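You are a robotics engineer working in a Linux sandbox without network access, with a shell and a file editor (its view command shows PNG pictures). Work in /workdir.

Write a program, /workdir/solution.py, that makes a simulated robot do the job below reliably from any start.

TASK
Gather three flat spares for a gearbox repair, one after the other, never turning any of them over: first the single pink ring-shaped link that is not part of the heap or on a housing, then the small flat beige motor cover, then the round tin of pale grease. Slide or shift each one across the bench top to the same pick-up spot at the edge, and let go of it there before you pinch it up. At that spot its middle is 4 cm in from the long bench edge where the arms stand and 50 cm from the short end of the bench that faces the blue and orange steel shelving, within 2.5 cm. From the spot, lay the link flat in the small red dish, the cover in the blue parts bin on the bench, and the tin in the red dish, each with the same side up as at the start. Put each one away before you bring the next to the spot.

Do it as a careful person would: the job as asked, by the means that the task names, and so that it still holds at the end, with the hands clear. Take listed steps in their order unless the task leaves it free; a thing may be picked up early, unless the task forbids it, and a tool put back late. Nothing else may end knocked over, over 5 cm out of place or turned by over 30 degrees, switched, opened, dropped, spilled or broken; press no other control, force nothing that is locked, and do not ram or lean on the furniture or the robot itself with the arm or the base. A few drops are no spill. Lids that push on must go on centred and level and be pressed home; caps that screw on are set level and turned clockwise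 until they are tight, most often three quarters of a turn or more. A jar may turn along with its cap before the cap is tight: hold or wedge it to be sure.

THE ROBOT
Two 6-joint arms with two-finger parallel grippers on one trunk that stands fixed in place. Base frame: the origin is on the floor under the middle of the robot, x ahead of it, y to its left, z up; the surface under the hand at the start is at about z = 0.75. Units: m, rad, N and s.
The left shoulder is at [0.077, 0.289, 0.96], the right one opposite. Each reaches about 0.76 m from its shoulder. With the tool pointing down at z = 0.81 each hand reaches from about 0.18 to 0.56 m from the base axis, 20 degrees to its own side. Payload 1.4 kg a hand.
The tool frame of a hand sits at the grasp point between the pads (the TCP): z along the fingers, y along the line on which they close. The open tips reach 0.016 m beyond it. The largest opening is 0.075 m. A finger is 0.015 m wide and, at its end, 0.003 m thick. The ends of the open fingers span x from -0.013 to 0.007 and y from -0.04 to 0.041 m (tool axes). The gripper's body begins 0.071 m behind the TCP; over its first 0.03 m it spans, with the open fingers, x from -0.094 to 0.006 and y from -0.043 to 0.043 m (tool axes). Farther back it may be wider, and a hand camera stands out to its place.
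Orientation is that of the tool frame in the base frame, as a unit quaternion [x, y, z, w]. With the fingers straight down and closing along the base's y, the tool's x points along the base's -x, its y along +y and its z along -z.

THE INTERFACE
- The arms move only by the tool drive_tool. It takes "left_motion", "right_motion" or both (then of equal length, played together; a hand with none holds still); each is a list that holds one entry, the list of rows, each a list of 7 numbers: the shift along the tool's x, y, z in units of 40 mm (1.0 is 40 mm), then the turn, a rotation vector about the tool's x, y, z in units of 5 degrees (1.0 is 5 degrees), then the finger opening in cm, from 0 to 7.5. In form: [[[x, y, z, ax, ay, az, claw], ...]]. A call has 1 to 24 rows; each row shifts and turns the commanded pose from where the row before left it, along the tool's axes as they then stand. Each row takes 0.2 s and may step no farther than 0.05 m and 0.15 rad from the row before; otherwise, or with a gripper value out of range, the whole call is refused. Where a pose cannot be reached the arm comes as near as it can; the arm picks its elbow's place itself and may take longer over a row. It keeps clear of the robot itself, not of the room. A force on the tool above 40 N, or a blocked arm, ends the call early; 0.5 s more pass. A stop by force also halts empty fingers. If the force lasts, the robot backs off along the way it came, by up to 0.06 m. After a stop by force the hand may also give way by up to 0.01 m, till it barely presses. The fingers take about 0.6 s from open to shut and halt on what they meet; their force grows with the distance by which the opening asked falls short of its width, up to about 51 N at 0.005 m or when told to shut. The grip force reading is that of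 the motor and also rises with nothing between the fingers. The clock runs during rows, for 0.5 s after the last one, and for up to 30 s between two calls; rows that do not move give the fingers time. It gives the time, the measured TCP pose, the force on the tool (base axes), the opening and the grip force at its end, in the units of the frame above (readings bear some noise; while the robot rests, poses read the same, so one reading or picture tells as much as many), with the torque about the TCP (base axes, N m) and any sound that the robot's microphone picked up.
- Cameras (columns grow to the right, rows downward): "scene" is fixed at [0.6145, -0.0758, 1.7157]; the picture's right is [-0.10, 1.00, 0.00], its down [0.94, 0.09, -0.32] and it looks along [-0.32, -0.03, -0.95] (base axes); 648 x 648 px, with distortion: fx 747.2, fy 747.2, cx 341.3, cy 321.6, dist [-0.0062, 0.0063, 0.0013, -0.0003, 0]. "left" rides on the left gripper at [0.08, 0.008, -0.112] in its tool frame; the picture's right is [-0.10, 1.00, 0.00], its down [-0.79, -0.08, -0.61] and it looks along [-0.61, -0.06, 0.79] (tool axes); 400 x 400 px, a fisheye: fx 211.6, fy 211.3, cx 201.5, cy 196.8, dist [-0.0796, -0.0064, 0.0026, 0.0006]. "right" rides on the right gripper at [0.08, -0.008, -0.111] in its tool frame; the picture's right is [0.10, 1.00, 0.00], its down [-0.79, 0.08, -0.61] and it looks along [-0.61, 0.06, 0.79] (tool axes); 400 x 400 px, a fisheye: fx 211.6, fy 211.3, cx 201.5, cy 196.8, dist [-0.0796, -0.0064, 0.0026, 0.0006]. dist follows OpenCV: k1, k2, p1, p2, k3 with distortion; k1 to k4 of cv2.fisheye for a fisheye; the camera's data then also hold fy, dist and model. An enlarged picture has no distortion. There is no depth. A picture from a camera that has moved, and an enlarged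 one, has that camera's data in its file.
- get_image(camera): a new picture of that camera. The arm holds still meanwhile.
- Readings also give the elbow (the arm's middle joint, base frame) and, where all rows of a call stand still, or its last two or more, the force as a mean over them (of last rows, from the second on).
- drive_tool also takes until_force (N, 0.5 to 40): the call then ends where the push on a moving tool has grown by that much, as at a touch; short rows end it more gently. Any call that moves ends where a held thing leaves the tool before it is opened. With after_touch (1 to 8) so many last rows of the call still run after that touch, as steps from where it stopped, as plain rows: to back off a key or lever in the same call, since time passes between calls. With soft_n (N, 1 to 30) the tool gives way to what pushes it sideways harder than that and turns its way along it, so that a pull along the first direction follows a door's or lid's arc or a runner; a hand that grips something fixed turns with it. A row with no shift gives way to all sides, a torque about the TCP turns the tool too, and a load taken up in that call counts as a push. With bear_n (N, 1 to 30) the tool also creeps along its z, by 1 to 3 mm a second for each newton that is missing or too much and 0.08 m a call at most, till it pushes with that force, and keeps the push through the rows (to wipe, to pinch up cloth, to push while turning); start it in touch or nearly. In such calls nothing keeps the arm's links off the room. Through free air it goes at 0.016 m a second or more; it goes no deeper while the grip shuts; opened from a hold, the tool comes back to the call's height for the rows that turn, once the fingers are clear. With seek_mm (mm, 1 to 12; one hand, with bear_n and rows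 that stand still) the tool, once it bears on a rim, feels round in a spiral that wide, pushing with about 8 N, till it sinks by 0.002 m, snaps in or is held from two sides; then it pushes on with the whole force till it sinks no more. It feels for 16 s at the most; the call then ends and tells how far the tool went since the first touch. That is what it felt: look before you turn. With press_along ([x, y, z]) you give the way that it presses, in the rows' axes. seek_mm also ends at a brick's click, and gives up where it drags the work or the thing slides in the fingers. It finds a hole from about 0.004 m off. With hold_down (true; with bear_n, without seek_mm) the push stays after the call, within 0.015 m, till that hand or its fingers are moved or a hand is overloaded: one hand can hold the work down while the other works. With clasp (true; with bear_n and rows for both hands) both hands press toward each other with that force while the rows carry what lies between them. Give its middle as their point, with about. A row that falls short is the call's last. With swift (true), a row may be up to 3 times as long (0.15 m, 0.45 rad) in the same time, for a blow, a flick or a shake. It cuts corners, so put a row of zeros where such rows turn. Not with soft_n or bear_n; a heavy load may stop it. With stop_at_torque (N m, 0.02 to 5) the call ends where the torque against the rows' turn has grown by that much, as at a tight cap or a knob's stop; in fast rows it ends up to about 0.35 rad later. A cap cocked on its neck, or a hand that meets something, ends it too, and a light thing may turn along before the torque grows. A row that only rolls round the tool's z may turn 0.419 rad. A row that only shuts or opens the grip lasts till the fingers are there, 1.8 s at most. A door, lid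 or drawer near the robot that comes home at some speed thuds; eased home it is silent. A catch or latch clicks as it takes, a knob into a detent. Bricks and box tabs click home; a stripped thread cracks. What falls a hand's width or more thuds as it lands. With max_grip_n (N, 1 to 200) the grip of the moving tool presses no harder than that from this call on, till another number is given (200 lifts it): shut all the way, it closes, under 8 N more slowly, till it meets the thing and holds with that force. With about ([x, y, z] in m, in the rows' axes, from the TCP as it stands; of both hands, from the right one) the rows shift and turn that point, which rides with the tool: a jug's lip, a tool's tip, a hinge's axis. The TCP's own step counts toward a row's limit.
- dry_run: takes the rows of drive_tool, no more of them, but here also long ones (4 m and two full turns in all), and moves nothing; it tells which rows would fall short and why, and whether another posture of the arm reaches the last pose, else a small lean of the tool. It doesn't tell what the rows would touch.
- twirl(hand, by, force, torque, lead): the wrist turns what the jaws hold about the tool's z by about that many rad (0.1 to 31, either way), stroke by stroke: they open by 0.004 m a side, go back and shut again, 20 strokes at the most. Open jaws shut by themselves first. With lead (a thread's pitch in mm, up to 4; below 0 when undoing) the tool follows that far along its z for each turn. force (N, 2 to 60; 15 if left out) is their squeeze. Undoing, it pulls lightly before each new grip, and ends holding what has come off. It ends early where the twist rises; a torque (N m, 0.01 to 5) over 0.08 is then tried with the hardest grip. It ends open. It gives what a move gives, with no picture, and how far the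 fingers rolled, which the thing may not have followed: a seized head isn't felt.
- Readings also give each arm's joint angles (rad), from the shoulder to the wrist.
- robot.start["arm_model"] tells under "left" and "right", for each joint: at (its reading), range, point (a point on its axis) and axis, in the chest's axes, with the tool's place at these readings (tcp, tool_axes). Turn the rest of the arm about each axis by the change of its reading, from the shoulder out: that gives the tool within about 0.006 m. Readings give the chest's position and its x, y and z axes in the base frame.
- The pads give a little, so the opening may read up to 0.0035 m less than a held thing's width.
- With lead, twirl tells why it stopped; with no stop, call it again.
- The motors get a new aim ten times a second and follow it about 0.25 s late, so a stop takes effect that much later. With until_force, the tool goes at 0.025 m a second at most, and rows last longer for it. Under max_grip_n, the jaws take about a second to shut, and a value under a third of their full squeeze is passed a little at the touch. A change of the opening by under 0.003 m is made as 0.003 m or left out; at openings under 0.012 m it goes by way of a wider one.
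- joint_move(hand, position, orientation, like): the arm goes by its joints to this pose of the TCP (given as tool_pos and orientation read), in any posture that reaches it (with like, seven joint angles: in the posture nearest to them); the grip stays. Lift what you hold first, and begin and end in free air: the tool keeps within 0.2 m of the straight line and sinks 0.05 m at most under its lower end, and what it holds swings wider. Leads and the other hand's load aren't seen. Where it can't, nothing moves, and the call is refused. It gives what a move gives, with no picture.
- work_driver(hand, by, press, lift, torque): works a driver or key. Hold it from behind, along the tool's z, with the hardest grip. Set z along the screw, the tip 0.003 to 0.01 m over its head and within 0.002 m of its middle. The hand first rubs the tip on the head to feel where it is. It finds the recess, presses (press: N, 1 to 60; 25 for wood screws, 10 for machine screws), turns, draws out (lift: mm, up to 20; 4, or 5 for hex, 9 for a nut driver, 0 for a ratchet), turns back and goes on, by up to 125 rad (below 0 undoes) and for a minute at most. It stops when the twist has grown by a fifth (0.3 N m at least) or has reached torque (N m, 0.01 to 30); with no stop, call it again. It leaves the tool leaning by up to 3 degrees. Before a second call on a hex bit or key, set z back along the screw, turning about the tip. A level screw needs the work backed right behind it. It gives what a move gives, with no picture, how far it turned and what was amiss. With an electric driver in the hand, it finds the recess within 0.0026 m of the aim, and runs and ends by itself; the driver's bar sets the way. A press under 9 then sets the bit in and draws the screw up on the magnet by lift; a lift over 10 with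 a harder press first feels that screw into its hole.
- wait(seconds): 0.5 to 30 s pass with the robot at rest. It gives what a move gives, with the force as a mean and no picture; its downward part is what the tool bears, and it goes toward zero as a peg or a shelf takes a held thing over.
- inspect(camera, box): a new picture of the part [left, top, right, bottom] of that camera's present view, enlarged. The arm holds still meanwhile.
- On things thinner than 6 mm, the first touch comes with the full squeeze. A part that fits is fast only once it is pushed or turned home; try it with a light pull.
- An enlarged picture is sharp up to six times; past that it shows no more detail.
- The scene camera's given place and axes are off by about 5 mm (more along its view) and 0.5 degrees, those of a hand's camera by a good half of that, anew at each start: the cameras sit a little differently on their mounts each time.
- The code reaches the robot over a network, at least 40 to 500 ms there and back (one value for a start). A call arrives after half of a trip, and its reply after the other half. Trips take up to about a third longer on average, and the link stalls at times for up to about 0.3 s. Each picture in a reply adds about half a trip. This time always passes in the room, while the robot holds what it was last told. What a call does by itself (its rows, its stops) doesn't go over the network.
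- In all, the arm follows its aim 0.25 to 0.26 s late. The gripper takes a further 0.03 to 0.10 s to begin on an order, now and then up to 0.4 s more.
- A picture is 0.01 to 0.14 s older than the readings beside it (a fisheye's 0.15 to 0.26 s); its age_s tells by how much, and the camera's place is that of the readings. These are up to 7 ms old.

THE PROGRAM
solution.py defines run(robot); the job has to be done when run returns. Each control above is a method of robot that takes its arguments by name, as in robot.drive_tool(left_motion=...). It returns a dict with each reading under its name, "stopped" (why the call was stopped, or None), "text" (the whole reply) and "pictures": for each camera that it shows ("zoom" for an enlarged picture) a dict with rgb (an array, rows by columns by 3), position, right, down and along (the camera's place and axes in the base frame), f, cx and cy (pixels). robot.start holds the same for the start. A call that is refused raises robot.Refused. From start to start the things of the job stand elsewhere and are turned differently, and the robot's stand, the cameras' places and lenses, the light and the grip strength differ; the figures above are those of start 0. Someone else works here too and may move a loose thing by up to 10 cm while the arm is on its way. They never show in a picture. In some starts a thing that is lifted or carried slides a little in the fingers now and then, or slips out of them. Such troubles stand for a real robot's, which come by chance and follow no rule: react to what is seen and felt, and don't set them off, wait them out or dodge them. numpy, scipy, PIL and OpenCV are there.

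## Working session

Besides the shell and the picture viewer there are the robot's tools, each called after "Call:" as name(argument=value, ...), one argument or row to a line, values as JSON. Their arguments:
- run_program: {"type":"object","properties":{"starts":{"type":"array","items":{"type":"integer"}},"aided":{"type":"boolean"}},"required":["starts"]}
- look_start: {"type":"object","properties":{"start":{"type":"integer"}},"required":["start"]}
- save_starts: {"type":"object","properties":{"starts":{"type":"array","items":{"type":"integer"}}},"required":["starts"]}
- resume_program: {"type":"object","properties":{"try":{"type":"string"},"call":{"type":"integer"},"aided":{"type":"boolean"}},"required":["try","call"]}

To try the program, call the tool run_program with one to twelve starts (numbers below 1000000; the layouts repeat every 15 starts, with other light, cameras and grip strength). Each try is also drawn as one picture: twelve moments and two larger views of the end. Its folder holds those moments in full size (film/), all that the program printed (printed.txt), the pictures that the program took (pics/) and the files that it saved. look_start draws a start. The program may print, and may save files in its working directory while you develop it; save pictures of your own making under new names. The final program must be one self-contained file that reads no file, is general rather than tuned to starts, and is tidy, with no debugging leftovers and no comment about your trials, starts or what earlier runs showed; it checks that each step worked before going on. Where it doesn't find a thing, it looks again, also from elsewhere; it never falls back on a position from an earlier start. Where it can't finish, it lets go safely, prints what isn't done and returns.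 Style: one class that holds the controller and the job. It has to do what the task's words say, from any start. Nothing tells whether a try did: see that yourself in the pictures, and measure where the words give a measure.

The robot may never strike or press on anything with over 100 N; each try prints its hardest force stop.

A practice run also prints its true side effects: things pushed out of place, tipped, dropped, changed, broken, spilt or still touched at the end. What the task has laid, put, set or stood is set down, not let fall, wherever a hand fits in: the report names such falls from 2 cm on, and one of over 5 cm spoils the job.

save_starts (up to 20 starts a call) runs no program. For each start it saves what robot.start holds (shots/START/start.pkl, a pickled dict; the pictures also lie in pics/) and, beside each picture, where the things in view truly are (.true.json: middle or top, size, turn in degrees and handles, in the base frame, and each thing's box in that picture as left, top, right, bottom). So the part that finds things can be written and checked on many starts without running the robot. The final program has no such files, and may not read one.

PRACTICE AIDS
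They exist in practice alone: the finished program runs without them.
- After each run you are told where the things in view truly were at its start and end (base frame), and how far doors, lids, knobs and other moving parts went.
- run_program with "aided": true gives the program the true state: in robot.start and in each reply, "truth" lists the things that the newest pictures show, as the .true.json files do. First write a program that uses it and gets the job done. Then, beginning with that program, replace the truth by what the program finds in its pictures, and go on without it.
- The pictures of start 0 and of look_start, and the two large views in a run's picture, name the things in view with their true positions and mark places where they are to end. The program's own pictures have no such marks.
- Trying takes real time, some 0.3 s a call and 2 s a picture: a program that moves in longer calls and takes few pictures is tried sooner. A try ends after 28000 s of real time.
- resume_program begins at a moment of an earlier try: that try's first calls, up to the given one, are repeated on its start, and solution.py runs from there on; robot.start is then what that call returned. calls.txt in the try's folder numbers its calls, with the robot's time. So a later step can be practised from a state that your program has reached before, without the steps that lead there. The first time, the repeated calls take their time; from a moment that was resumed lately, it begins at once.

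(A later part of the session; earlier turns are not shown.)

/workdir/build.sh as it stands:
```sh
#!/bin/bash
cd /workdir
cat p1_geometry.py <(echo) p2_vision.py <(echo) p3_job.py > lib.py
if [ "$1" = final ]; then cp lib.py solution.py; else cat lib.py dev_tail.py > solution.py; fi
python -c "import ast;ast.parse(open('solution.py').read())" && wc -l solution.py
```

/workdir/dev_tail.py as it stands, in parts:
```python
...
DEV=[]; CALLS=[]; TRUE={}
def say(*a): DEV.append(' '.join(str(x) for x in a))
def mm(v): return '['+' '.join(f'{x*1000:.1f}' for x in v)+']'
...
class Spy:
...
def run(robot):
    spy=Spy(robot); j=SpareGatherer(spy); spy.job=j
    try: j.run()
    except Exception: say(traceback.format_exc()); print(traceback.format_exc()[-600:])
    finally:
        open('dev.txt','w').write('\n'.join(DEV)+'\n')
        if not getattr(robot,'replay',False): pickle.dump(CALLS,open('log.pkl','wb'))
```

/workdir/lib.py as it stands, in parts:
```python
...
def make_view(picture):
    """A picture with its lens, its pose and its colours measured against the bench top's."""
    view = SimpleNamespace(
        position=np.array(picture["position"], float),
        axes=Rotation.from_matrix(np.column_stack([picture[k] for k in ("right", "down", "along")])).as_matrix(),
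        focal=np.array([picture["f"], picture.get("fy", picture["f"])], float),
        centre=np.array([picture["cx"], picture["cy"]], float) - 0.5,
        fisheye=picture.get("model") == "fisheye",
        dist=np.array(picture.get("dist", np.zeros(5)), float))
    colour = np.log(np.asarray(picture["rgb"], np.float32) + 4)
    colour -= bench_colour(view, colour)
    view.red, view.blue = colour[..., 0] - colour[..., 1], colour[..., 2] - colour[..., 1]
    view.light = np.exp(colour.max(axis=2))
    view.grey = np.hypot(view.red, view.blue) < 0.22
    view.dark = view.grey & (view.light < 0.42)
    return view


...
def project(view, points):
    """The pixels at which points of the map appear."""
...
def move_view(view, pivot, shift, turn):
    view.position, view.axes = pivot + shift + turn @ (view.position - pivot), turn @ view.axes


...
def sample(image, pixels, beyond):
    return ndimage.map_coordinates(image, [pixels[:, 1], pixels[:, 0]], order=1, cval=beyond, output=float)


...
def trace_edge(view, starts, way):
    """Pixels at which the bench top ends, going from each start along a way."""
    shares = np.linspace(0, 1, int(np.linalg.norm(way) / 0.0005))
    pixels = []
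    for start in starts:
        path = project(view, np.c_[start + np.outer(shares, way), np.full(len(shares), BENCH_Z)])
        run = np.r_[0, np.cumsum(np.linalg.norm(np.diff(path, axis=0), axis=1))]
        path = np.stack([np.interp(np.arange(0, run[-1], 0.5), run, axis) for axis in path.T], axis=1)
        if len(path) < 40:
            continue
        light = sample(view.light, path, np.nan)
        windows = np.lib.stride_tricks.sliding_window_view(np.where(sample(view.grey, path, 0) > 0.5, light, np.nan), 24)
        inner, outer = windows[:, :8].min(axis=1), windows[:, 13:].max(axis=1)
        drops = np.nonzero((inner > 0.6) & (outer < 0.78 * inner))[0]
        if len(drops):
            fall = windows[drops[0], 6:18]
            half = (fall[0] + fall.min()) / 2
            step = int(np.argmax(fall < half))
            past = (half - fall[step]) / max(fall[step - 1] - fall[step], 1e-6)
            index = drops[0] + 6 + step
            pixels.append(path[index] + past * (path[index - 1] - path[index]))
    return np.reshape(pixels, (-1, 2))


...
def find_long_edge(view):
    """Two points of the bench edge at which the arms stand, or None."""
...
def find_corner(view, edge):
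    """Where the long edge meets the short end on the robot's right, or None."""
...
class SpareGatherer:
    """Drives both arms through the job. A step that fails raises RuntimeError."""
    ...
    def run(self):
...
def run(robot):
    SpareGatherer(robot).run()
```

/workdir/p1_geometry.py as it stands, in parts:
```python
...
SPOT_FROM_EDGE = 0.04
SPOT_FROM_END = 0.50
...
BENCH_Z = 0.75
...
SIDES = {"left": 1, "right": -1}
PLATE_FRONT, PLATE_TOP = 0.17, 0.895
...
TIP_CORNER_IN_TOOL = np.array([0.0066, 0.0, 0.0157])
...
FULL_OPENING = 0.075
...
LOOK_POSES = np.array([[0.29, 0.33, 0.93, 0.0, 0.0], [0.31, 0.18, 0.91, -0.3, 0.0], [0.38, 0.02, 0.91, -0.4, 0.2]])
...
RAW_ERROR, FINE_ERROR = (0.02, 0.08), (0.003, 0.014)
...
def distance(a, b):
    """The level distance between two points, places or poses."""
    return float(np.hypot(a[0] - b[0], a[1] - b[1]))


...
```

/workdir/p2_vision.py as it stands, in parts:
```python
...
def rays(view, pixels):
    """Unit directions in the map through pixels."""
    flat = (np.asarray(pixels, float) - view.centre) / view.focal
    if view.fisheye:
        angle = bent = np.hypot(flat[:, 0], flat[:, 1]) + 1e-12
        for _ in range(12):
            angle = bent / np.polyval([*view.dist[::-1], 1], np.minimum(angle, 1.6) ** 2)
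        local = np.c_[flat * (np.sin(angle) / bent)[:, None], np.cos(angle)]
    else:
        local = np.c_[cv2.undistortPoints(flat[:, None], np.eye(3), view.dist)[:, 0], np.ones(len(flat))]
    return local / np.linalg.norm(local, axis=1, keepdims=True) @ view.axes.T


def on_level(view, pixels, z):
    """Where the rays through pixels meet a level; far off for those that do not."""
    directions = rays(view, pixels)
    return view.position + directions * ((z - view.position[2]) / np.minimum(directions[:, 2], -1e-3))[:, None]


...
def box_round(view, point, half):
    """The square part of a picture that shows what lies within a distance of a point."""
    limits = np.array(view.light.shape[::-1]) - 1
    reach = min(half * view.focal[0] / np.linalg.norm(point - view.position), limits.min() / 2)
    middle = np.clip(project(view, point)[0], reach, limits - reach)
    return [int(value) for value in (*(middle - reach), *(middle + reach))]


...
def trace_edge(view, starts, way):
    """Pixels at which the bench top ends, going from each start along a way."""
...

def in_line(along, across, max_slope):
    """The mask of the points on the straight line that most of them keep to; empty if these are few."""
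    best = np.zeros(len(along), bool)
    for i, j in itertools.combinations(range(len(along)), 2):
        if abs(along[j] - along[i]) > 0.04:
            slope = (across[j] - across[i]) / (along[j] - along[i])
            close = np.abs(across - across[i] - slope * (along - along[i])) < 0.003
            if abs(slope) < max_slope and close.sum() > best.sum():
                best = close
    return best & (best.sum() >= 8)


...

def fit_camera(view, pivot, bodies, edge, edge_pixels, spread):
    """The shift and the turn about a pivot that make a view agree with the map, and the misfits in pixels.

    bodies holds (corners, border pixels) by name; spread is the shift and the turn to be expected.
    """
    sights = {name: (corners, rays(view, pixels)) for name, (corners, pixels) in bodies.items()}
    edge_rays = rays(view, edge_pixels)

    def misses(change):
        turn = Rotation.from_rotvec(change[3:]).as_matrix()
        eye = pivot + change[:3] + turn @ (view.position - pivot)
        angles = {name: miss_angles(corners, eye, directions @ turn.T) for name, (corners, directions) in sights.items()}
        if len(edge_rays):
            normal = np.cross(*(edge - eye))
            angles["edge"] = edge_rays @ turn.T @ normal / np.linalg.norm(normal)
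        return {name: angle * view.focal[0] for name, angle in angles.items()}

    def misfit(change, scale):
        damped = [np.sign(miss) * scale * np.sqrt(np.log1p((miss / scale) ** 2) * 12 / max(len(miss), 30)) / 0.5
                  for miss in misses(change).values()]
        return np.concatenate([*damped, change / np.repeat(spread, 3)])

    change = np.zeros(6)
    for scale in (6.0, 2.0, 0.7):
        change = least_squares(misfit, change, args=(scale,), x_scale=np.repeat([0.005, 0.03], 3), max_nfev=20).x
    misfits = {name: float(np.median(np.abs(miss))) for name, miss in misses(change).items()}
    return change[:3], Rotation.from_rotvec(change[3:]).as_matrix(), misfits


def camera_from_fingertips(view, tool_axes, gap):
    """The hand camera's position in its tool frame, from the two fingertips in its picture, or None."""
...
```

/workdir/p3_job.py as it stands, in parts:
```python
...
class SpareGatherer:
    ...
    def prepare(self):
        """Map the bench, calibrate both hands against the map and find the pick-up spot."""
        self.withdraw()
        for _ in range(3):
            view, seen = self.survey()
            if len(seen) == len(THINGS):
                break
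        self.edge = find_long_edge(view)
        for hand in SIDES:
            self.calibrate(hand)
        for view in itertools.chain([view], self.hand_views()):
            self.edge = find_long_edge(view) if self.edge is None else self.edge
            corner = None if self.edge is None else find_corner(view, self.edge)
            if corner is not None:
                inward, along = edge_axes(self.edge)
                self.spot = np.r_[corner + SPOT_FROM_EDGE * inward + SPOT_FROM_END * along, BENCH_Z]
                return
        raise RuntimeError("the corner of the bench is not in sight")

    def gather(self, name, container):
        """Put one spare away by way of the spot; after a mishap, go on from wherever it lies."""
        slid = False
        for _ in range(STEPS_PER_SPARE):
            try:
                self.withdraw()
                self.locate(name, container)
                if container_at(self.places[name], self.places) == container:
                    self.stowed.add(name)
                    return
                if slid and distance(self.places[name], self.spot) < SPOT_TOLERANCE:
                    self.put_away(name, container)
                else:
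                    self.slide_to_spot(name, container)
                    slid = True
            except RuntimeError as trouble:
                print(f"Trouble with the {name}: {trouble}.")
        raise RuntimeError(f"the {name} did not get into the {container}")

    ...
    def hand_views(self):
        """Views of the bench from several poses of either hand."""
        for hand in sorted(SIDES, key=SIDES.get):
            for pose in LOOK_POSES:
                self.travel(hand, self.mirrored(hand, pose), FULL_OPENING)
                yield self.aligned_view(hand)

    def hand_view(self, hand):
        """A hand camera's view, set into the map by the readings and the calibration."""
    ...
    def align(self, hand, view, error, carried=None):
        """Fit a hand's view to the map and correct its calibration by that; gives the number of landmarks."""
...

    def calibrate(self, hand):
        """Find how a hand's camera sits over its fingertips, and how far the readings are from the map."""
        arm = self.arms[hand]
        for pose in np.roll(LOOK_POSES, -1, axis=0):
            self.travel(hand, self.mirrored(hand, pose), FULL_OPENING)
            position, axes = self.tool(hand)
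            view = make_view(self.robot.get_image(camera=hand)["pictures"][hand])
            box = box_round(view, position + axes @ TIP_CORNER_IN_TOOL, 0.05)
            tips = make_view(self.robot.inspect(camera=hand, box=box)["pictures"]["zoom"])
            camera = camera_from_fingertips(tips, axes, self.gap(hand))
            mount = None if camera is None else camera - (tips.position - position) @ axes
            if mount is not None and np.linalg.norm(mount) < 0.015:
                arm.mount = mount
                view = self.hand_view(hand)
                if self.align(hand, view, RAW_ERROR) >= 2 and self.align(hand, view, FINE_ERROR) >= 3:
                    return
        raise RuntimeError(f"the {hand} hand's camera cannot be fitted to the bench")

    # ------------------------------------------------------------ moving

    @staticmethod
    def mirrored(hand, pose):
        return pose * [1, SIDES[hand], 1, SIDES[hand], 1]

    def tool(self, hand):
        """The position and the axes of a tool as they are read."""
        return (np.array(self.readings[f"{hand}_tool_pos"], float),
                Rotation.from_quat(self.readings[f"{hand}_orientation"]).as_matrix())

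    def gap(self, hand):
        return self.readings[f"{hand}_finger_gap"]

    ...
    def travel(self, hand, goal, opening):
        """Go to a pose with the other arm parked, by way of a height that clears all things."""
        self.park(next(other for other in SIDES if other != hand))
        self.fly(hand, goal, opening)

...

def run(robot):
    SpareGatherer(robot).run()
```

```bash
cd /workdir && cat runs/009_start0/dev.txt; ls runs/009_start0/pics | head -40
```

```text
start  |link [416.0 -78.0 752.0] y80 t0 |spot [300.0 -100.0] |cover [291.0 -13.0 756.0] y-152 t0 |tin [350.0 65.0 760.0] y-95 t0 |dish [484.0 13.0 762.0] y74 t0 |bin [555.0 -252.0 787.0] y93 t0
== withdraw
    1 t3 l n14 [248.0 448.5 986.7 -0 0] lag [-2.0 -1.5 1.7] g74.9/0 F [-2 -3 -2]  
    2 t6 r n11 [246.3 -450.0 984.7 -0 -0] lag [-3.7 0.0 -0.3] g74.9/0 F [-2  2 -2]  
    3 get_image scene 
    4 inspect scene [339, 392, 507, 560] 
   note dish True [484.8 17.3 750.0 -107 1] d[0.8 4.3] cands 0.98/0.98 (0.1s)
    5 inspect scene [71, 373, 345, 647] 
   note bin True [553.6 -249.0 750.0 2 1] d[-1.4 3.0] cands 0.97/0.97 (0.1s)
    6 inspect scene [311, 372, 404, 464] 
   note link True [417.5 -72.3 750.0 95 1] d[1.5 5.7] cands 0.95/0.95 (0.2s)
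    7 inspect scene [356, 272, 472, 388] 
   note cover True [290.5 -6.9 750.0 27 1] d[-0.5 6.1] cands 0.97/0.97 (0.1s)
    8 inspect scene [418, 327, 521, 430] 
   note tin True [350.5 71.0 750.0 40 1] d[0.5 6.0] cands 0.99/0.99 (0.0s)
   survey dish[484.8 17.3 750.0 -107 1] d[0.8 4.3] bin[553.6 -249.0 750.0 2 1] d[-1.4 3.0] link[417.5 -72.3 750.0 95 1] d[1.5 5.7] cover[290.5 -6.9 750.0 27 1] d[-0.5 6.1] tin[350.5 71.0 750.0 40 1] d[0.5 6.0] (1.2s)
== calibrate left
    9 t12 l n12 [306.5 182.0 910.2 -17 -0] lag [-3.5 2.0 0.2] g74.9/0 F [-4  2 -2]  
    10 get_image left 
    11 inspect left [126, 95, 270, 239] 
    12 get_image left 
     fit [-0.1 5.3 3.0] [-0.3 -1.6 -0.4] {'dish': (76, 0.4), 'bin': (66, 0.2), 'link': (12, 0.1), 'cover': (65, 0.3), 'tin': (67, 0.5), 'edge': (54, 0.2)}
   align left n=6 shift [-0.1 5.3 3.0] turn [-0.3 -1.6 -0.4] (0.1s)
     fit [-0.0 -0.0 -0.0] [ 0. -0.  0.] {'dish': (76, 0.4), 'bin': (66, 0.2), 'link': (12, 0.1), 'cover': (65, 0.3), 'tin': (67, 0.5), 'edge': (57, 0.1)}
   align left n=6 shift [-0.1 5.3 3.0] turn [-0.3 -1.6 -0.4] (0.1s)
== calibrate right
    13 t16 l n12 [247.8 447.4 984.9 0 0] lag [-2.2 -2.6 -0.1] g74.9/0 F [-2 -2 -3]  
    14 t19 r n12 [309.0 -183.0 907.2 17 -0] lag [-1.0 -3.0 -2.8] g74.9/0 F [-2 -2 -1]  
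    15 get_image right 
    16 inspect right [130, 97, 273, 240] 
    17 get_image right 
     fit [-3.4 11.8 2.9] [ 1.8 -1.8 -1.9] {'dish': (57, 0.4), 'bin': (60, 0.2), 'link': (20, 0.2), 'cover': (68, 0.2), 'tin': (65, 0.1), 'edge': (65, 0.1)}
   align right n=6 shift [-3.4 11.8 2.9] turn [ 1.8 -1.8 -1.9] (0.2s)
     fit [-0.0 0.0 -0.0] [ 0. -0. -0.] {'dish': (57, 0.4), 'bin': (60, 0.2), 'link': (20, 0.2), 'cover': (68, 0.2), 'tin': (65, 0.1), 'edge': (70, 0.1)}
   align right n=6 shift [-3.4 11.8 2.8] turn [ 1.8 -1.8 -1.9] (0.2s)
    18 t22 r n8 [291.6 -329.8 926.3 -0 -0] lag [1.6 0.2 -3.7] g74.9/0 F [-1  0 -2]  
    19 get_image right 
     fit [0.2 -2.8 0.1] [-1.  -1.4 -0. ] {'dish': (67, 0.5), 'bin': (71, 0.2), 'link': (21, 0.2), 'cover': (78, 0.2), 'tin': (67, 0.1), 'edge': (49, 0.0)}
   align right n=6 shift [-3.2 8.9 3.0] turn [ 0.8 -3.3 -1.9] (0.1s)
    20 t25 r n8 [310.7 -181.5 910.6 17 0] lag [0.7 -1.5 0.6] g74.9/0 F [-4 -2 -2]  
    21 get_image right 
     fit [0.1 2.2 -0.8] [ 1.   1.1 -0. ] {'dish': (78, 0.5), 'bin': (63, 0.2), 'link': (21, 0.2), 'cover': (66, 0.2), 'tin': (65, 0.1), 'edge': (69, 0.1)}
   align right n=6 shift [-3.1 11.1 2.1] turn [ 1.8 -2.2 -2. ] (0.2s)
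    22 t27 r n8 [377.8 -18.7 912.7 23 12] lag [-2.2 1.3 2.7] g74.9/0 F [-4 -3  0]  
    23 get_image right 
     fit [-1.9 -0.8 0.1] [0.6 0.4 0.3] {'dish': (77, 0.2), 'bin': (75, 0.3), 'link': (25, 0.3), 'cover': (75, 0.2), 'tin': (66, 0.1), 'edge': (43, 0.2)}
   align right n=6 shift [-5.0 10.3 2.2] turn [ 2.4 -1.8 -1.6] (0.1s)
    24 t32 r n18 [249.5 -449.8 984.6 -0 0] lag [-0.5 0.2 -0.4] g74.9/0 F [-2  1 -2]  
    25 t34 l n7 [289.0 328.2 935.6 -0 1] lag [-1.0 -1.8 5.6] g74.9/0 F [0 0 2]  
    26 get_image left 
     fit [3.6 4.1 0.9] [ 0.1  0.1 -0. ] {'dish': (70, 0.5), 'bin': (75, 0.6), 'link': (15, 0.2), 'cover': (61, 0.3), 'tin': (61, 0.3), 'edge': (49, 0.2)}
   align left n=6 shift [3.5 9.5 4.0] turn [-0.2 -1.5 -0.4] (0.1s)
    27 t36 l n8 [306.3 180.6 911.9 -17 -0] lag [-3.7 0.6 1.9] g74.9/0 F [-3  3  0]  
    28 get_image left 
     fit [-3.1 -3.4 -0.9] [-0.2 -0.1  0.1] {'dish': (74, 0.4), 'bin': (76, 0.2), 'link': (10, 0.3), 'cover': (69, 0.3), 'tin': (70, 0.3), 'edge': (53, 0.1)}
   align left n=6 shift [0.4 6.0 3.0] turn [-0.3 -1.6 -0.3] (0.1s)
    29 t39 l n8 [380.7 20.5 912.1 -23 12] lag [0.7 0.5 2.1] g74.9/0 F [-5  4 -2]  
    30 get_image left 
     fit [-2.7 -1.5 0.6] [-0.2  0.6  0. ] {'dish': (71, 0.2), 'bin': (73, 0.2), 'link': (25, 0.1), 'cover': (70, 0.3), 'tin': (69, 0.1), 'edge': (29, 0.3)}
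   align left n=6 shift [-2.2 4.5 3.7] turn [-0.6 -1.  -0.3] (0.1s)
  !! prepare the corner of the bench is not in sight
== withdraw
    31 t44 l n18 [251.8 447.5 985.5 0 0] lag [1.8 -2.5 0.5] g74.9/0 F [-2 -2 -3]  
000_left.json
000_left.png
000_right.json
000_right.png
000_scene.json
000_scene.png
004_scene.json
004_scene.png
005_zoom.json
005_zoom.png
006_zoom.json
006_zoom.png
007_zoom.json
007_zoom.png
008_zoom.json
008_zoom.png
009_zoom.json
009_zoom.png
012_left.json
012_left.png
013_zoom.json
013_zoom.png
014_left.json
014_left.png
018_right.json
018_right.png
019_zoom.json
019_zoom.png
020_right.json
020_right.png
022_right.json
022_right.png
025_right.json
025_right.png
027_right.json
027_right.png
031_left.json
031_left.png
033_left.json
033_left.png
```

View /workdir/runs/009_start0/pics/022_right.png

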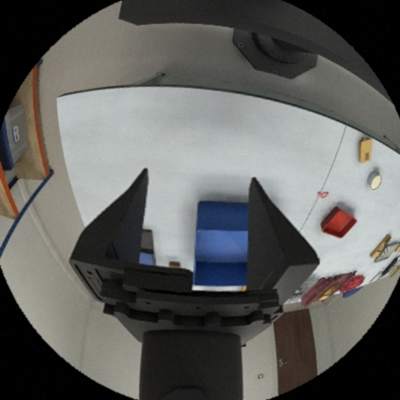

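```bash
cd /workdir && cat > replay.py <<'EOF'
"""replay.py RUNDIR : run the current dev solution on the logged replies until its calls differ."""
import sys, pickle, importlib.util
class End(BaseException): pass
class Replay:
    replay=True
    class Refused(Exception): pass
    def __init__(s,run,stop=10**9): s.L=pickle.load(open(run+'/log.pkl','rb')); s.start=s.L[0][2]; s.k=0; s.stop=stop
    def __getattr__(s,name):
        def call(**kw):
            s.k+=1
            if s.k>=len(s.L) or s.k>s.stop or s.L[s.k][0]!=name: raise End(f'{s.k} {name}')
            return s.L[s.k][2]
        return call
def job_at(run,stop):
    import solution as S
    S.DEV.clear(); S.CALLS.clear(); S.TRUE.clear()
    r=Replay(run,stop); spy=S.Spy(r); j=S.SpareGatherer(spy); spy.job=j; views=[]
    mk=S.make_view
    def keep(p): v=mk(p); v.rgb=p['rgb']; v.call=r.k; views.append(v); return v
    S.make_view=keep
    try: j.run()
    except End: pass
    finally: S.make_view=mk
    return j,{v.call:v for v in views},S
if __name__=='__main__':
    j,v,S=job_at(sys.argv[1],int(sys.argv[2]) if len(sys.argv)>2 else 10**9); print('\n'.join(S.DEV))
EOF
python - <<'EOF'
from replay import *
import numpy as np
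j,V,S=job_at('runs/009_start0',19)
v=V[19]
np.set_printoptions(linewidth=200,precision=2,suppress=True)
for x in (0.29,0.35,0.42,0.5):
    ys=np.arange(-0.55,-0.66,-0.005); px=S.project(v,np.c_[np.full(len(ys),x),ys,np.full(len(ys),.75)])
    print(x,np.round(px[[0,-1]]).tolist()); print(S.sample(v.light,px,np.nan)); print(S.sample(v.blue-v.red,px,np.nan))
EOF
```

```text
Traceback (most recent call last):
  File "<stdin>", line 3, in <module>
  File "/workdir/replay.py", line 17, in job_at
    r=Replay(run,stop); spy=S.Spy(r); j=S.SpareGatherer(spy); spy.job=j; views=[]
  File "/workdir/replay.py", line 7, in __init__
    def __init__(s,run,stop=10**9): s.L=pickle.load(open(run+'/log.pkl','rb')); s.start=s.L[0][2]; s.k=0; s.stop=stop
                                                    ~~~~^^^^^^^^^^^^^^^^^^^^^
FileNotFoundError: [Errno 2] No such file or directory: 'runs/009_start0/log.pkl'
```

```bash
cd /workdir && ls -la runs/009_start0; cat runs/009_start0/printed.txt; ls -la runs/004_start0 | head; cat runs/009_start0/pics/022_right.json; head -c 1500 runs/009_start0/calls.txt
```

```text
total 812
drwxr-xr-x  4 agent agent   4096 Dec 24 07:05 .
drwxr-xr-x 10 agent agent   4096 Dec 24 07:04 ..
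-rw-r--r--  1 agent agent    602 Jan  1  1970 calls.txt
-rw-r--r--  1 agent agent   4792 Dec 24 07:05 dev.txt
drwxr-xr-x  2 agent agent   4096 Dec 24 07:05 film
-rw-r--r--  1 agent agent 736432 Jan  1  1970 film.png
drwxr-xr-x  2 agent agent   4096 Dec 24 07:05 pics
-rw-r--r--  1 agent agent    168 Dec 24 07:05 printed.txt
-rw-r--r--  1 agent agent  59181 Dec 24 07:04 solution.py
Cannot go on: the corner of the bench is not in sight.
The link is NOT put away in the dish.
The cover is NOT put away in the bin.
The tin is NOT put away in the dish.
total 28464
drwxr-xr-x  4 agent agent     4096 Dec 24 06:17 .
drwxr-xr-x 10 agent agent     4096 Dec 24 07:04 ..
-rw-r--r--  1 agent agent     1818 Jan  1  1970 calls.txt
drwxr-xr-x  2 agent agent     4096 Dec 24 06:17 film
-rw-r--r--  1 agent agent   854084 Jan  1  1970 film.png
-rw-r--r--  1 agent agent 28254909 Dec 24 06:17 log.pkl
drwxr-xr-x  2 agent agent     4096 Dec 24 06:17 pics
-rw-r--r--  1 agent agent     4422 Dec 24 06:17 printed.txt
-rw-r--r--  1 agent agent     3088 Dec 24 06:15 solution.py
{"position": [0.2202, -0.3481, 1.0539], "right": [-0.1248, 0.9919, -0.0259], "down": [0.8059, 0.1165, 0.5805], "along": [0.5788, 0.0516, -0.8138], "f": 211.6, "cx": 201.5, "cy": 196.8, "fy": 211.3, "dist": [-0.0796, -0.0064, 0.0026, 0.0006], "model": "fisheye", "age_s": 0.226}1 3.4 s drive_tool
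2 6.3 s drive_tool
3 6.4 s get_image
4 6.7 s inspect
5 7.0 s inspect
6 7.5 s inspect
7 8.1 s inspect
8 8.4 s inspect
9 11.7 s drive_tool
10 11.8 s get_image
11 12.1 s inspect
12 12.3 s get_image
13 15.7 s drive_tool
14 18.7 s drive_tool
15 18.9 s get_image
16 19.1 s inspect
17 19.3 s get_image
18 22.0 s drive_tool
19 22.1 s get_image
20 24.6 s drive_tool
21 24.8 s get_image
22 27.2 s drive_tool
23 27.4 s get_image
24 31.8 s drive_tool
25 33.9 s drive_tool
26 34.0 s get_image
27 36.5 s drive_tool
28 36.6 s get_image
29 39.1 s drive_tool
30 39.2 s get_image
31 43.7 s drive_tool
```

```bash
cd /workdir && python - <<'EOF'
s=open('dev_tail.py').read()
s=s.replace("""        if not getattr(robot,'replay',False): pickle.dump(CALLS,open('log.pkl','wb'))""","""        pickle.dump([(n,k,{**r,'pictures':{c:{**p,'rgb':None} for c,p in (r.get('pictures') or {}).items()}}) for n,k,r in CALLS],open('log.pkl','wb'))""")
open('dev_tail.py','w').write(s)
s=open('replay.py').read()
s=s.replace("""s.start=s.L[0][2]; s.k=0; s.stop=stop
""","""s.start=s.L[0][2]; s.k=0; s.stop=stop; attach(s.L,run)
""").replace("class End","""import glob, cv2
def attach(L,run):
    files=sorted(f for f in glob.glob(run+'/pics/*.png') if '/000_' not in f); k=0
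    for n,kw,r in L[1:]:
        for c,p in r['pictures'].items():
            assert files[k].endswith(c+'.png'),(files[k],c); p['rgb']=cv2.imread(files[k])[...,::-1].copy(); p['file']=files[k]; k+=1
class End""")
open('replay.py','w').write(s)
EOF
python - <<'EOF'
from lib import *
import json
p=json.load(open('runs/009_start0/pics/022_right.json')); p['rgb']=cv2.imread('runs/009_start0/pics/022_right.png')[...,::-1]
v=make_view(p); move_view(v,np.array([.29,-.33,.926]),np.array([-.003,.009,.003]),Rotation.from_rotvec([.8,-3.3,-1.9],degrees=True).as_matrix())
np.set_printoptions(linewidth=200,precision=2,suppress=True)
for x in (0.29,0.35,0.42,0.5):
    ys=np.arange(-0.55,-0.66,-0.005); px=project(v,np.c_[np.full(len(ys),x),ys,np.full(len(ys),.75)])
    print(x,np.round(px[[0,-1]]).tolist()); print(sample(v.light,px,np.nan)); print(sample(v.blue-v.red,px,np.nan))
EOF
```

```text
0.29 [[76.0, 111.0], [39.0, 118.0]]
[0.98 0.99 1.   0.99 0.98 0.99 1.01 1.   0.99 1.   0.78 0.75 0.74 0.73 0.74 0.73 0.73 0.74 0.73 0.71 0.56 0.51]
[ 0.    0.01  0.01  0.    0.01 -0.   -0.   -0.    0.   -0.03 -0.1  -0.18 -0.18 -0.17 -0.17 -0.17 -0.18 -0.18 -0.18 -0.19 -0.23 -0.34]
0.35 [[80.0, 142.0], [44.0, 144.0]]
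[0.96 0.95 0.95 0.94 0.94 0.96 0.97 0.98 0.98 0.97 0.82 0.76 0.75 0.75 0.75 0.75 0.75 0.74 0.73 0.72 0.63 0.53]
[-0.   -0.   -0.   -0.    0.   -0.   -0.   -0.    0.   -0.01 -0.08 -0.16 -0.17 -0.18 -0.17 -0.17 -0.17 -0.18 -0.17 -0.19 -0.23 -0.34]
0.42 [[86.0, 174.0], [51.0, 172.0]]
[0.97 0.96 0.97 0.97 0.98 0.97 0.96 0.96 0.96 0.96 0.9  0.78 0.78 0.78 0.76 0.77 0.76 0.75 0.75 0.53 0.3  0.3 ]
[-0.01 -0.   -0.   -0.01 -0.01 -0.01 -0.01 -0.   -0.01 -0.02 -0.05 -0.11 -0.14 -0.14 -0.14 -0.13 -0.13 -0.14 -0.12 -0.04  0.23  0.21]
0.5 [[94.0, 205.0], [60.0, 200.0]]
[0.98 0.97 0.98 0.98 0.98 0.97 0.97 0.97 0.97 0.97 0.94 0.81 0.79 0.79 0.8  0.79 0.79 0.79 0.79 0.79 0.78 0.79]
[-0.01 -0.01 -0.01 -0.02 -0.02 -0.01 -0.   -0.02 -0.02 -0.02 -0.04 -0.09 -0.12 -0.12 -0.13 -0.14 -0.12 -0.12 -0.12 -0.13 -0.13 -0.13]
```

```bash
cd /workdir && python - <<'EOF'
s=open('p2_vision.py').read()
s=s.replace('''    view.light = np.exp(colour.max(axis=2))
    view.grey = np.hypot(view.red, view.blue) < 0.22
    view.dark = view.grey & (view.light < 0.42)
''','''    view.light, view.white = np.exp(colour.max(axis=2)), np.exp(colour.min(axis=2))
    view.tint = np.hypot(view.red, view.blue)
    view.dark = (view.tint < 0.22) & (view.light < 0.42)
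''')
s=s.replace('''        light = sample(view.light, path, np.nan)
        windows = np.lib.stride_tricks.sliding_window_view(np.where(sample(view.grey, path, 0) > 0.5, light, np.nan), 24)
        inner, outer = windows[:, :8].min(axis=1), windows[:, 13:].max(axis=1)
        drops = np.nonzero((inner > 0.6) & (outer < 0.78 * inner))[0]
''','''        white = np.where(sample(view.tint, path, 1) < 0.3, sample(view.white, path, np.nan), np.nan)
        windows = np.lib.stride_tricks.sliding_window_view(white, 24)
        inner, outer = windows[:, :8].min(axis=1), windows[:, 13:].max(axis=1)
        drops = np.nonzero((inner > 0.6) & (outer < 0.84 * inner))[0]
''')
open('p2_vision.py','w').write(s)
EOF
./build.sh dev
cat > t_edge.py <<'EOF'
from lib import *
import pickle, json, sys
for i in range(int(sys.argv[1]),int(sys.argv[2])):
    s=pickle.load(open(f'shots/{i}/start.pkl','rb'))
    for k in range(i%15,60,15):
      for c in('scene','left','right'):
        for t in json.load(open(f'shots/{k}/pics/000_{c}.true.json'))['things']:
            if 'strip' in t['name']: ex,ey=t['top'][0]-.135,t['top'][1]-.85
    out=f'{i:2d}'
    for cam in('scene','right'):
        v=make_view(s['pictures'][cam]); e=find_long_edge(v); c=find_corner(v,e) if e is not None else None
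        ys=ey+np.r_[-.05,-.03,-.02,.02,.03,.05]; px=project(v,np.c_[np.full(6,ex+.1),ys,np.full(6,.75)]); w=sample(v.white,px,np.nan)
        out+=f" | {cam} E {None if e is None else np.round((e[:,0]-ex)*1000)} C {None if c is None else np.round((c[1]-ey)*1000)} ratio {np.median(w[:3])/np.median(w[3:]):.2f}"
    print(out)
EOF
(python t_edge.py 0 30 > /tmp/a.txt & python t_edge.py 30 60 > /tmp/b.txt; wait); cat /tmp/a.txt /tmp/b.txt
```

```text
1182 solution.py
 0 | scene E [-4.  3.] C None ratio nan | right E [ -4. -20.] C None ratio 0.66
 1 | scene E [-4. -8.] C 8.0 ratio 0.68 | right E [-15.  19.] C None ratio 0.44
 2 | scene E [-9. -8.] C None ratio nan | right E [-1. 14.] C 27.0 ratio 0.35
 3 | scene E [11.  7.] C None ratio nan | right E [ 3. -3.] C None ratio 0.20
 4 | scene E [-11.  -7.] C None ratio 0.67 | right E [  6. -18.] C -2.0 ratio 0.63
 5 | scene E [-0.  3.] C -0.0 ratio 0.63 | right E [ 1. -6.] C None ratio 0.53
 6 | scene E [2. 3.] C -12.0 ratio 0.64 | right E [-14.  11.] C -11.0 ratio 0.46
 7 | scene E [-5.  1.] C 4.0 ratio nan | right E [-7. 60.] C None ratio 0.44
 8 | scene E [3. 3.] C None ratio nan | right E [ 21. -30.] C None ratio 0.41
 9 | scene E [4. 7.] C -13.0 ratio 0.65 | right E [8. 7.] C -9.0 ratio 0.64
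10 | scene E [4. 1.] C None ratio nan | right E [-17.   5.] C 3.0 ratio 0.40
11 | scene E [-13. -11.] C -1.0 ratio nan | right E [  2. -30.] C None ratio 0.45
12 | scene E [-0.  1.] C None ratio nan | right E [ 14. -17.] C None ratio 0.46
13 | scene E [7. 5.] C None ratio nan | right E [ -1. -12.] C 7.0 ratio 0.69
14 | scene E [ 50. 107.] C None ratio nan | right E [-16.   4.] C -16.0 ratio 0.59
15 | scene E [-3.  6.] C None ratio nan | right E [ -4. -20.] C -40.0 ratio 0.96
16 | scene E [ 0. -5.] C None ratio nan | right E [-12.  17.] C None ratio 0.79
17 | scene E [6. 7.] C -6.0 ratio 0.63 | right E [10. 20.] C 13.0 ratio 0.44
18 | scene E [5. 3.] C None ratio nan | right E [-1. -7.] C 0.0 ratio 0.44
19 | scene E [-1. -3.] C 0.0 ratio 0.58 | right E [  4. -26.] C 1.0 ratio 0.44
20 | scene E [ 8. -0.] C None ratio nan | right E [  1. -11.] C None ratio 0.40
21 | scene E [-15.  -7.] C -1.0 ratio 0.64 | right E [-7. 17.] C None ratio 0.25
22 | scene E [-0. -0.] C None ratio nan | right E [-7. 58.] C 23.0 ratio 0.40
23 | scene E [-4. -5.] C None ratio nan | right E [ 25. -25.] C None ratio 0.40
24 | scene E [-5. -6.] C 12.0 ratio 0.65 | right E [-0. -2.] C None ratio 0.44
25 | scene E [ -8. -12.] C None ratio nan | right E [-13.   8.] C 5.0 ratio 0.41
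26 | scene E [7. 5.] C 3.0 ratio nan | right E [ -0. -33.] C 7.0 ratio 0.33
27 | scene E None C None ratio nan | right E [ 10. -21.] C None ratio 0.42
28 | scene E [6. 6.] C None ratio nan | right E [ -2. -15.] C None ratio 0.50
29 | scene E [13. 12.] C 6.0 ratio nan | right E [-10.   7.] C None ratio 0.63
30 | scene E [-2. -1.] C None ratio nan | right E [-10. -24.] C None ratio 0.43
31 | scene E [7. 8.] C 4.0 ratio 0.66 | right E [-14.  19.] C None ratio 0.41
32 | scene E [5. 7.] C 4.0 ratio nan | right E [ 6. 15.] C None ratio 0.43
33 | scene E [2. 4.] C None ratio nan | right E [4. 3.] C -4.0 ratio 0.63
34 | scene E [-11. -14.] C None ratio nan | right E [  2. -24.] C -6.0 ratio 0.64
35 | scene E [9. 6.] C None ratio nan | right E [9. 1.] C None ratio 0.44
36 | scene E [4. 5.] C None ratio nan | right E [-9. 16.] C 2.0 ratio 0.41
37 | scene E [7. 8.] C None ratio nan | right E [-15.  49.] C None ratio 0.46
38 | scene E [-4.  1.] C None ratio nan | right E [ 20. -30.] C None ratio 0.41
39 | scene E [3. 4.] C -11.0 ratio 0.68 | right E [-5. -4.] C None ratio 0.55
40 | scene E [5. 0.] C None ratio nan | right E [-6. 16.] C 11.0 ratio 0.44
41 | scene E [-2.  4.] C 4.0 ratio 0.64 | right E [  1. -27.] C 13.0 ratio 0.43
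42 | scene E [-2. -7.] C None ratio nan | right E [ 18. -13.] C None ratio 0.44
43 | scene E [-7. -6.] C -14.0 ratio 0.57 | right E [ -2. -10.] C 12.0 ratio 0.67
44 | scene E [-2.  3.] C 7.0 ratio nan | right E [-16.   3.] C -8.0 ratio 0.57
45 | scene E [-2. -2.] C None ratio nan | right E [ -6. -18.] C None ratio 0.33
46 | scene E [-7. -7.] C None ratio nan | right E [-10.  23.] C 37.0 ratio 0.49
47 | scene E [-5. -4.] C None ratio nan | right E [ 7. 16.] C 11.0 ratio 0.41
48 | scene E [-20. -19.] C -3.0 ratio 0.62 | right E [ -0. -10.] C None ratio 0.40
49 | scene E [-3. -1.] C None ratio nan | right E [ -2. -27.] C -7.0 ratio 0.63
50 | scene E [7. 6.] C -5.0 ratio 0.65 | right E [ 4. -8.] C None ratio 0.56
51 | scene E [3. 9.] C -4.0 ratio nan | right E [-13.  10.] C None ratio 0.45
52 | scene E [-5. -0.] C None ratio nan | right E [-10.  54.] C None ratio 0.41
53 | scene E [7. 3.] C None ratio nan | right E [ 26. -24.] C 18.0 ratio 0.44
54 | scene E [10. 12.] C -3.0 ratio 0.68 | right E [-4.  0.] C 32.0 ratio 0.56
55 | scene E [-1. -2.] C None ratio nan | right E [-16.   7.] C None ratio 0.20
56 | scene E [7. 8.] C 6.0 ratio nan | right E [  3. -29.] C 17.0 ratio 0.47
57 | scene E [-7. -5.] C -3.0 ratio 0.63 | right E [ 13. -13.] C None ratio 0.29
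58 | scene E [10. 11.] C None ratio nan | right E [ -4. -19.] C None ratio 0.48
59 | scene E [9. 8.] C 1.0 ratio 0.60 | right E [-14.  -2.] C -24.0 ratio 0.69
```

```bash
cd /workdir && python - <<'EOF'
s=open('p2_vision.py').read()
s=s.replace('''    """Unit directions in the map through pixels."""
''','''    """Unit directions in the map through pixels."""
    if len(pixels) == 0:
        return np.zeros((0, 3))
''')
a=s.index('def in_line'); b=s.index('def fit_camera')
s=s[:a]+'''def in_line(along, across, max_slope, band):
    """The mask of the points on the straight line that most of them keep to; empty if these are few."""
    best = np.zeros(len(along), bool)
    for i, j in itertools.combinations(range(0, len(along), 1 + len(along) // 60), 2):
        if abs(along[j] - along[i]) > 0.04:
            slope = (across[j] - across[i]) / (along[j] - along[i])
            close = np.abs(across - across[i] - slope * (along - along[i])) < band
            if abs(slope) < max_slope and close.sum() > best.sum():
                best = close
    return best & (best.sum() >= 8)


def long_edge_pixels(view):
    """Pixels on the straight bench edge at which the arms stand."""
    pixels = trace_edge(view, [(0.42, y) for y in np.arange(-0.46, 0.5, 0.012)], np.array([-0.28, 0]))
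    pixels = pixels[np.abs(on_level(view, pixels, PLATE_TOP)[:, 0] - PLATE_FRONT) > 0.012]
    points = on_level(view, pixels, BENCH_Z)
    return pixels[in_line(points[:, 1], points[:, 0], 0.2, 0.003)]


def find_long_edge(views):
    """Two points of the bench edge at which the arms stand, or None."""
    points = np.vstack([on_level(view, long_edge_pixels(view), BENCH_Z) for view in views])
    points = points[in_line(points[:, 1], points[:, 0], 0.1, 0.004)]
    if len(points) < 40:
        return None
    line = np.polyfit(points[:, 1], points[:, 0], 1)
    return np.array([[np.polyval(line, y), y, BENCH_Z] for y in (-0.3, 0.3)])


def edge_axes(edge):
    """Unit directions into the bench and along its long edge, to the left."""
    along = (edge[1] - edge[0])[:2] / distance(edge[1], edge[0])
    return np.array([along[1], -along[0]]), along


def find_corner(views, edge):
    """Where the long edge meets the short end on the robot's right, or None."""
    inward, along = edge_axes(edge)
    starts = [edge[0, :2] + inset * inward for inset in np.arange(0.02, 0.25, 0.008)]
    points = np.vstack([on_level(view, trace_edge(view, starts, -0.45 * along), BENCH_Z) for view in views])
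    offsets = points[:, :2] - edge[0, :2]
    offsets = offsets[in_line(offsets @ inward, offsets @ along, 0.05, 0.006)]
    if len(offsets) < 18:
        return None
    return edge[0, :2] + along * np.mean(offsets @ along)


'''+s[b:]
open('p2_vision.py','w').write(s)

s=open('p3_job.py').read()
a=s.index('        self.edge = find_long_edge(view)\n'); b=s.index('    def gather')
s=s[:a]+'''        views = [view] + [view for hand in SIDES for view in self.calibrate(hand)]
        for view in itertools.chain([None], self.hand_views()):
            views += [view] * bool(view)
            edge = find_long_edge(views)
            corner = None if edge is None else find_corner(views, edge)
            if corner is not None:
                inward, along = edge_axes(edge)
                self.edge, self.spot = edge, np.r_[corner + SPOT_FROM_EDGE * inward + SPOT_FROM_END * along, BENCH_Z]
                return
        raise RuntimeError("the corner of the bench is not in sight")

'''+s[b:]
a=s.index('    def calibrate'); b=s.index('    # ------------------------------------------------------------ moving')
s=s[:a]+'''    def calibrate(self, hand):
        """Find how a hand's camera sits and how far its readings are from the map; gives two fitted views."""
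        views = []
        for pose in LOOK_POSES:
            self.travel(hand, self.mirrored(hand, pose), FULL_OPENING)
            if not self.arms[hand].mount.any():
                self.measure_mount(hand)
            view = self.hand_view(hand)
            if self.align(hand, view, RAW_ERROR) >= 2:
                views.append(view)
            if len(views) == 2:
                return views
        raise RuntimeError(f"the {hand} hand's camera cannot be fitted to the bench")

    def measure_mount(self, hand):
        """Find from the fingertips in its picture how far a hand's camera is from its stated position."""
        position, axes = self.tool(hand)
        view = make_view(self.robot.get_image(camera=hand)["pictures"][hand])
        box = box_round(view, position + axes @ TIP_CORNER_IN_TOOL, 0.05)
        view = make_view(self.robot.inspect(camera=hand, box=box)["pictures"]["zoom"])
        camera = camera_from_fingertips(view, axes, self.gap(hand))
        stated = (view.position - position) @ axes
        if camera is not None and np.linalg.norm(camera - stated) < 0.015:
            self.arms[hand].mount = camera - stated

'''+s[b:]
open('p3_job.py','w').write(s)
s=open('dev_tail.py').read()
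s=s.replace("def run(robot):","""_fc=find_corner
def find_corner(views,edge):
    inward,along=edge_axes(edge); starts=[edge[0,:2]+i*inward for i in np.arange(0.02,0.25,0.008)]
    for v in views:
        p=on_level(v,trace_edge(v,starts,-0.45*along),BENCH_Z); e=on_level(v,long_edge_pixels(v),BENCH_Z)
        say('     corner',len(p),mm(np.percentile((p[:,:2]-edge[0,:2])@along,[10,50,90])) if len(p) else '','edge',len(e),mm(np.percentile((e[:,:2]-edge[0,:2])@inward,[10,50,90])) if len(e) else '')
    return _fc(views,edge)
def run(robot):""")
open('dev_tail.py','w').write(s)
EOF
./build.sh dev
```

```text
1192 solution.py
```

Call:
run_program(
  starts=[0],
  aided=true,
)

```text
start 0: the program ran to its end; ended at 382 s after 258 calls; force stops 0; side effects: none; picture: runs/010_start0/film.png
truly, at the start (base frame, m): crank link middle [0.416, -0.078, 0.752], turned 80.0 degrees; bare bench strip top [0.395, 0.25, 0.75], turned 90.0 degrees; reject dish top [0.484, 0.013, 0.754], turned 74.0 degrees; motor cover middle [0.291, -0.013, 0.756], turned -152.0 degrees; pin bin top [0.555, -0.252, 0.754], turned 93.0 degrees; grease tin middle [0.35, 0.065, 0.76], turned -95.0 degrees; reject dish middle [0.484, 0.013, 0.762], turned 74.0 degrees; pin bin middle [0.555, -0.252, 0.787], turned 93.0 degrees; marker pen middle [0.66, -0.02, 0.759], turned 102.0 degrees
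truly, at the end (base frame, m): crank link middle [0.486, 0.036, 0.756], turned 152.0 degrees; bare bench strip top [0.395, 0.25, 0.75], turned 90.0 degrees; reject dish top [0.481, 0.018, 0.754], turned 75.0 degrees; motor cover middle [0.291, -0.013, 0.756], turned -152.0 degrees; pin bin top [0.555, -0.252, 0.754], turned 93.0 degrees; grease tin middle [0.35, 0.065, 0.76], turned -95.0 degrees; pin bin middle [0.555, -0.252, 0.787], turned 93.0 degrees; bare housing middle [0.611, 0.396, 0.761], turned 81.0 degrees
Trouble with the link: the right hand is held up.
Trouble with the link: the right hand is held up.
Trouble with the link: no hand can get at it.
Trouble with the link: no hand can get at it.
Trouble with the link: the link cannot be seen.
Trouble with the link: no hand can get at it.
Trouble with the link: the link cannot be seen.
Trouble with the link: no hand can get at it.
Trouble with the link: no hand can get at it.
Trouble with the link: no hand can get at it.
Cannot go on: the link did not get into the dish.
The link is NOT put away in the dish.
The cover is NOT put away in the bin.
The tin is NOT put away in the dish.
```

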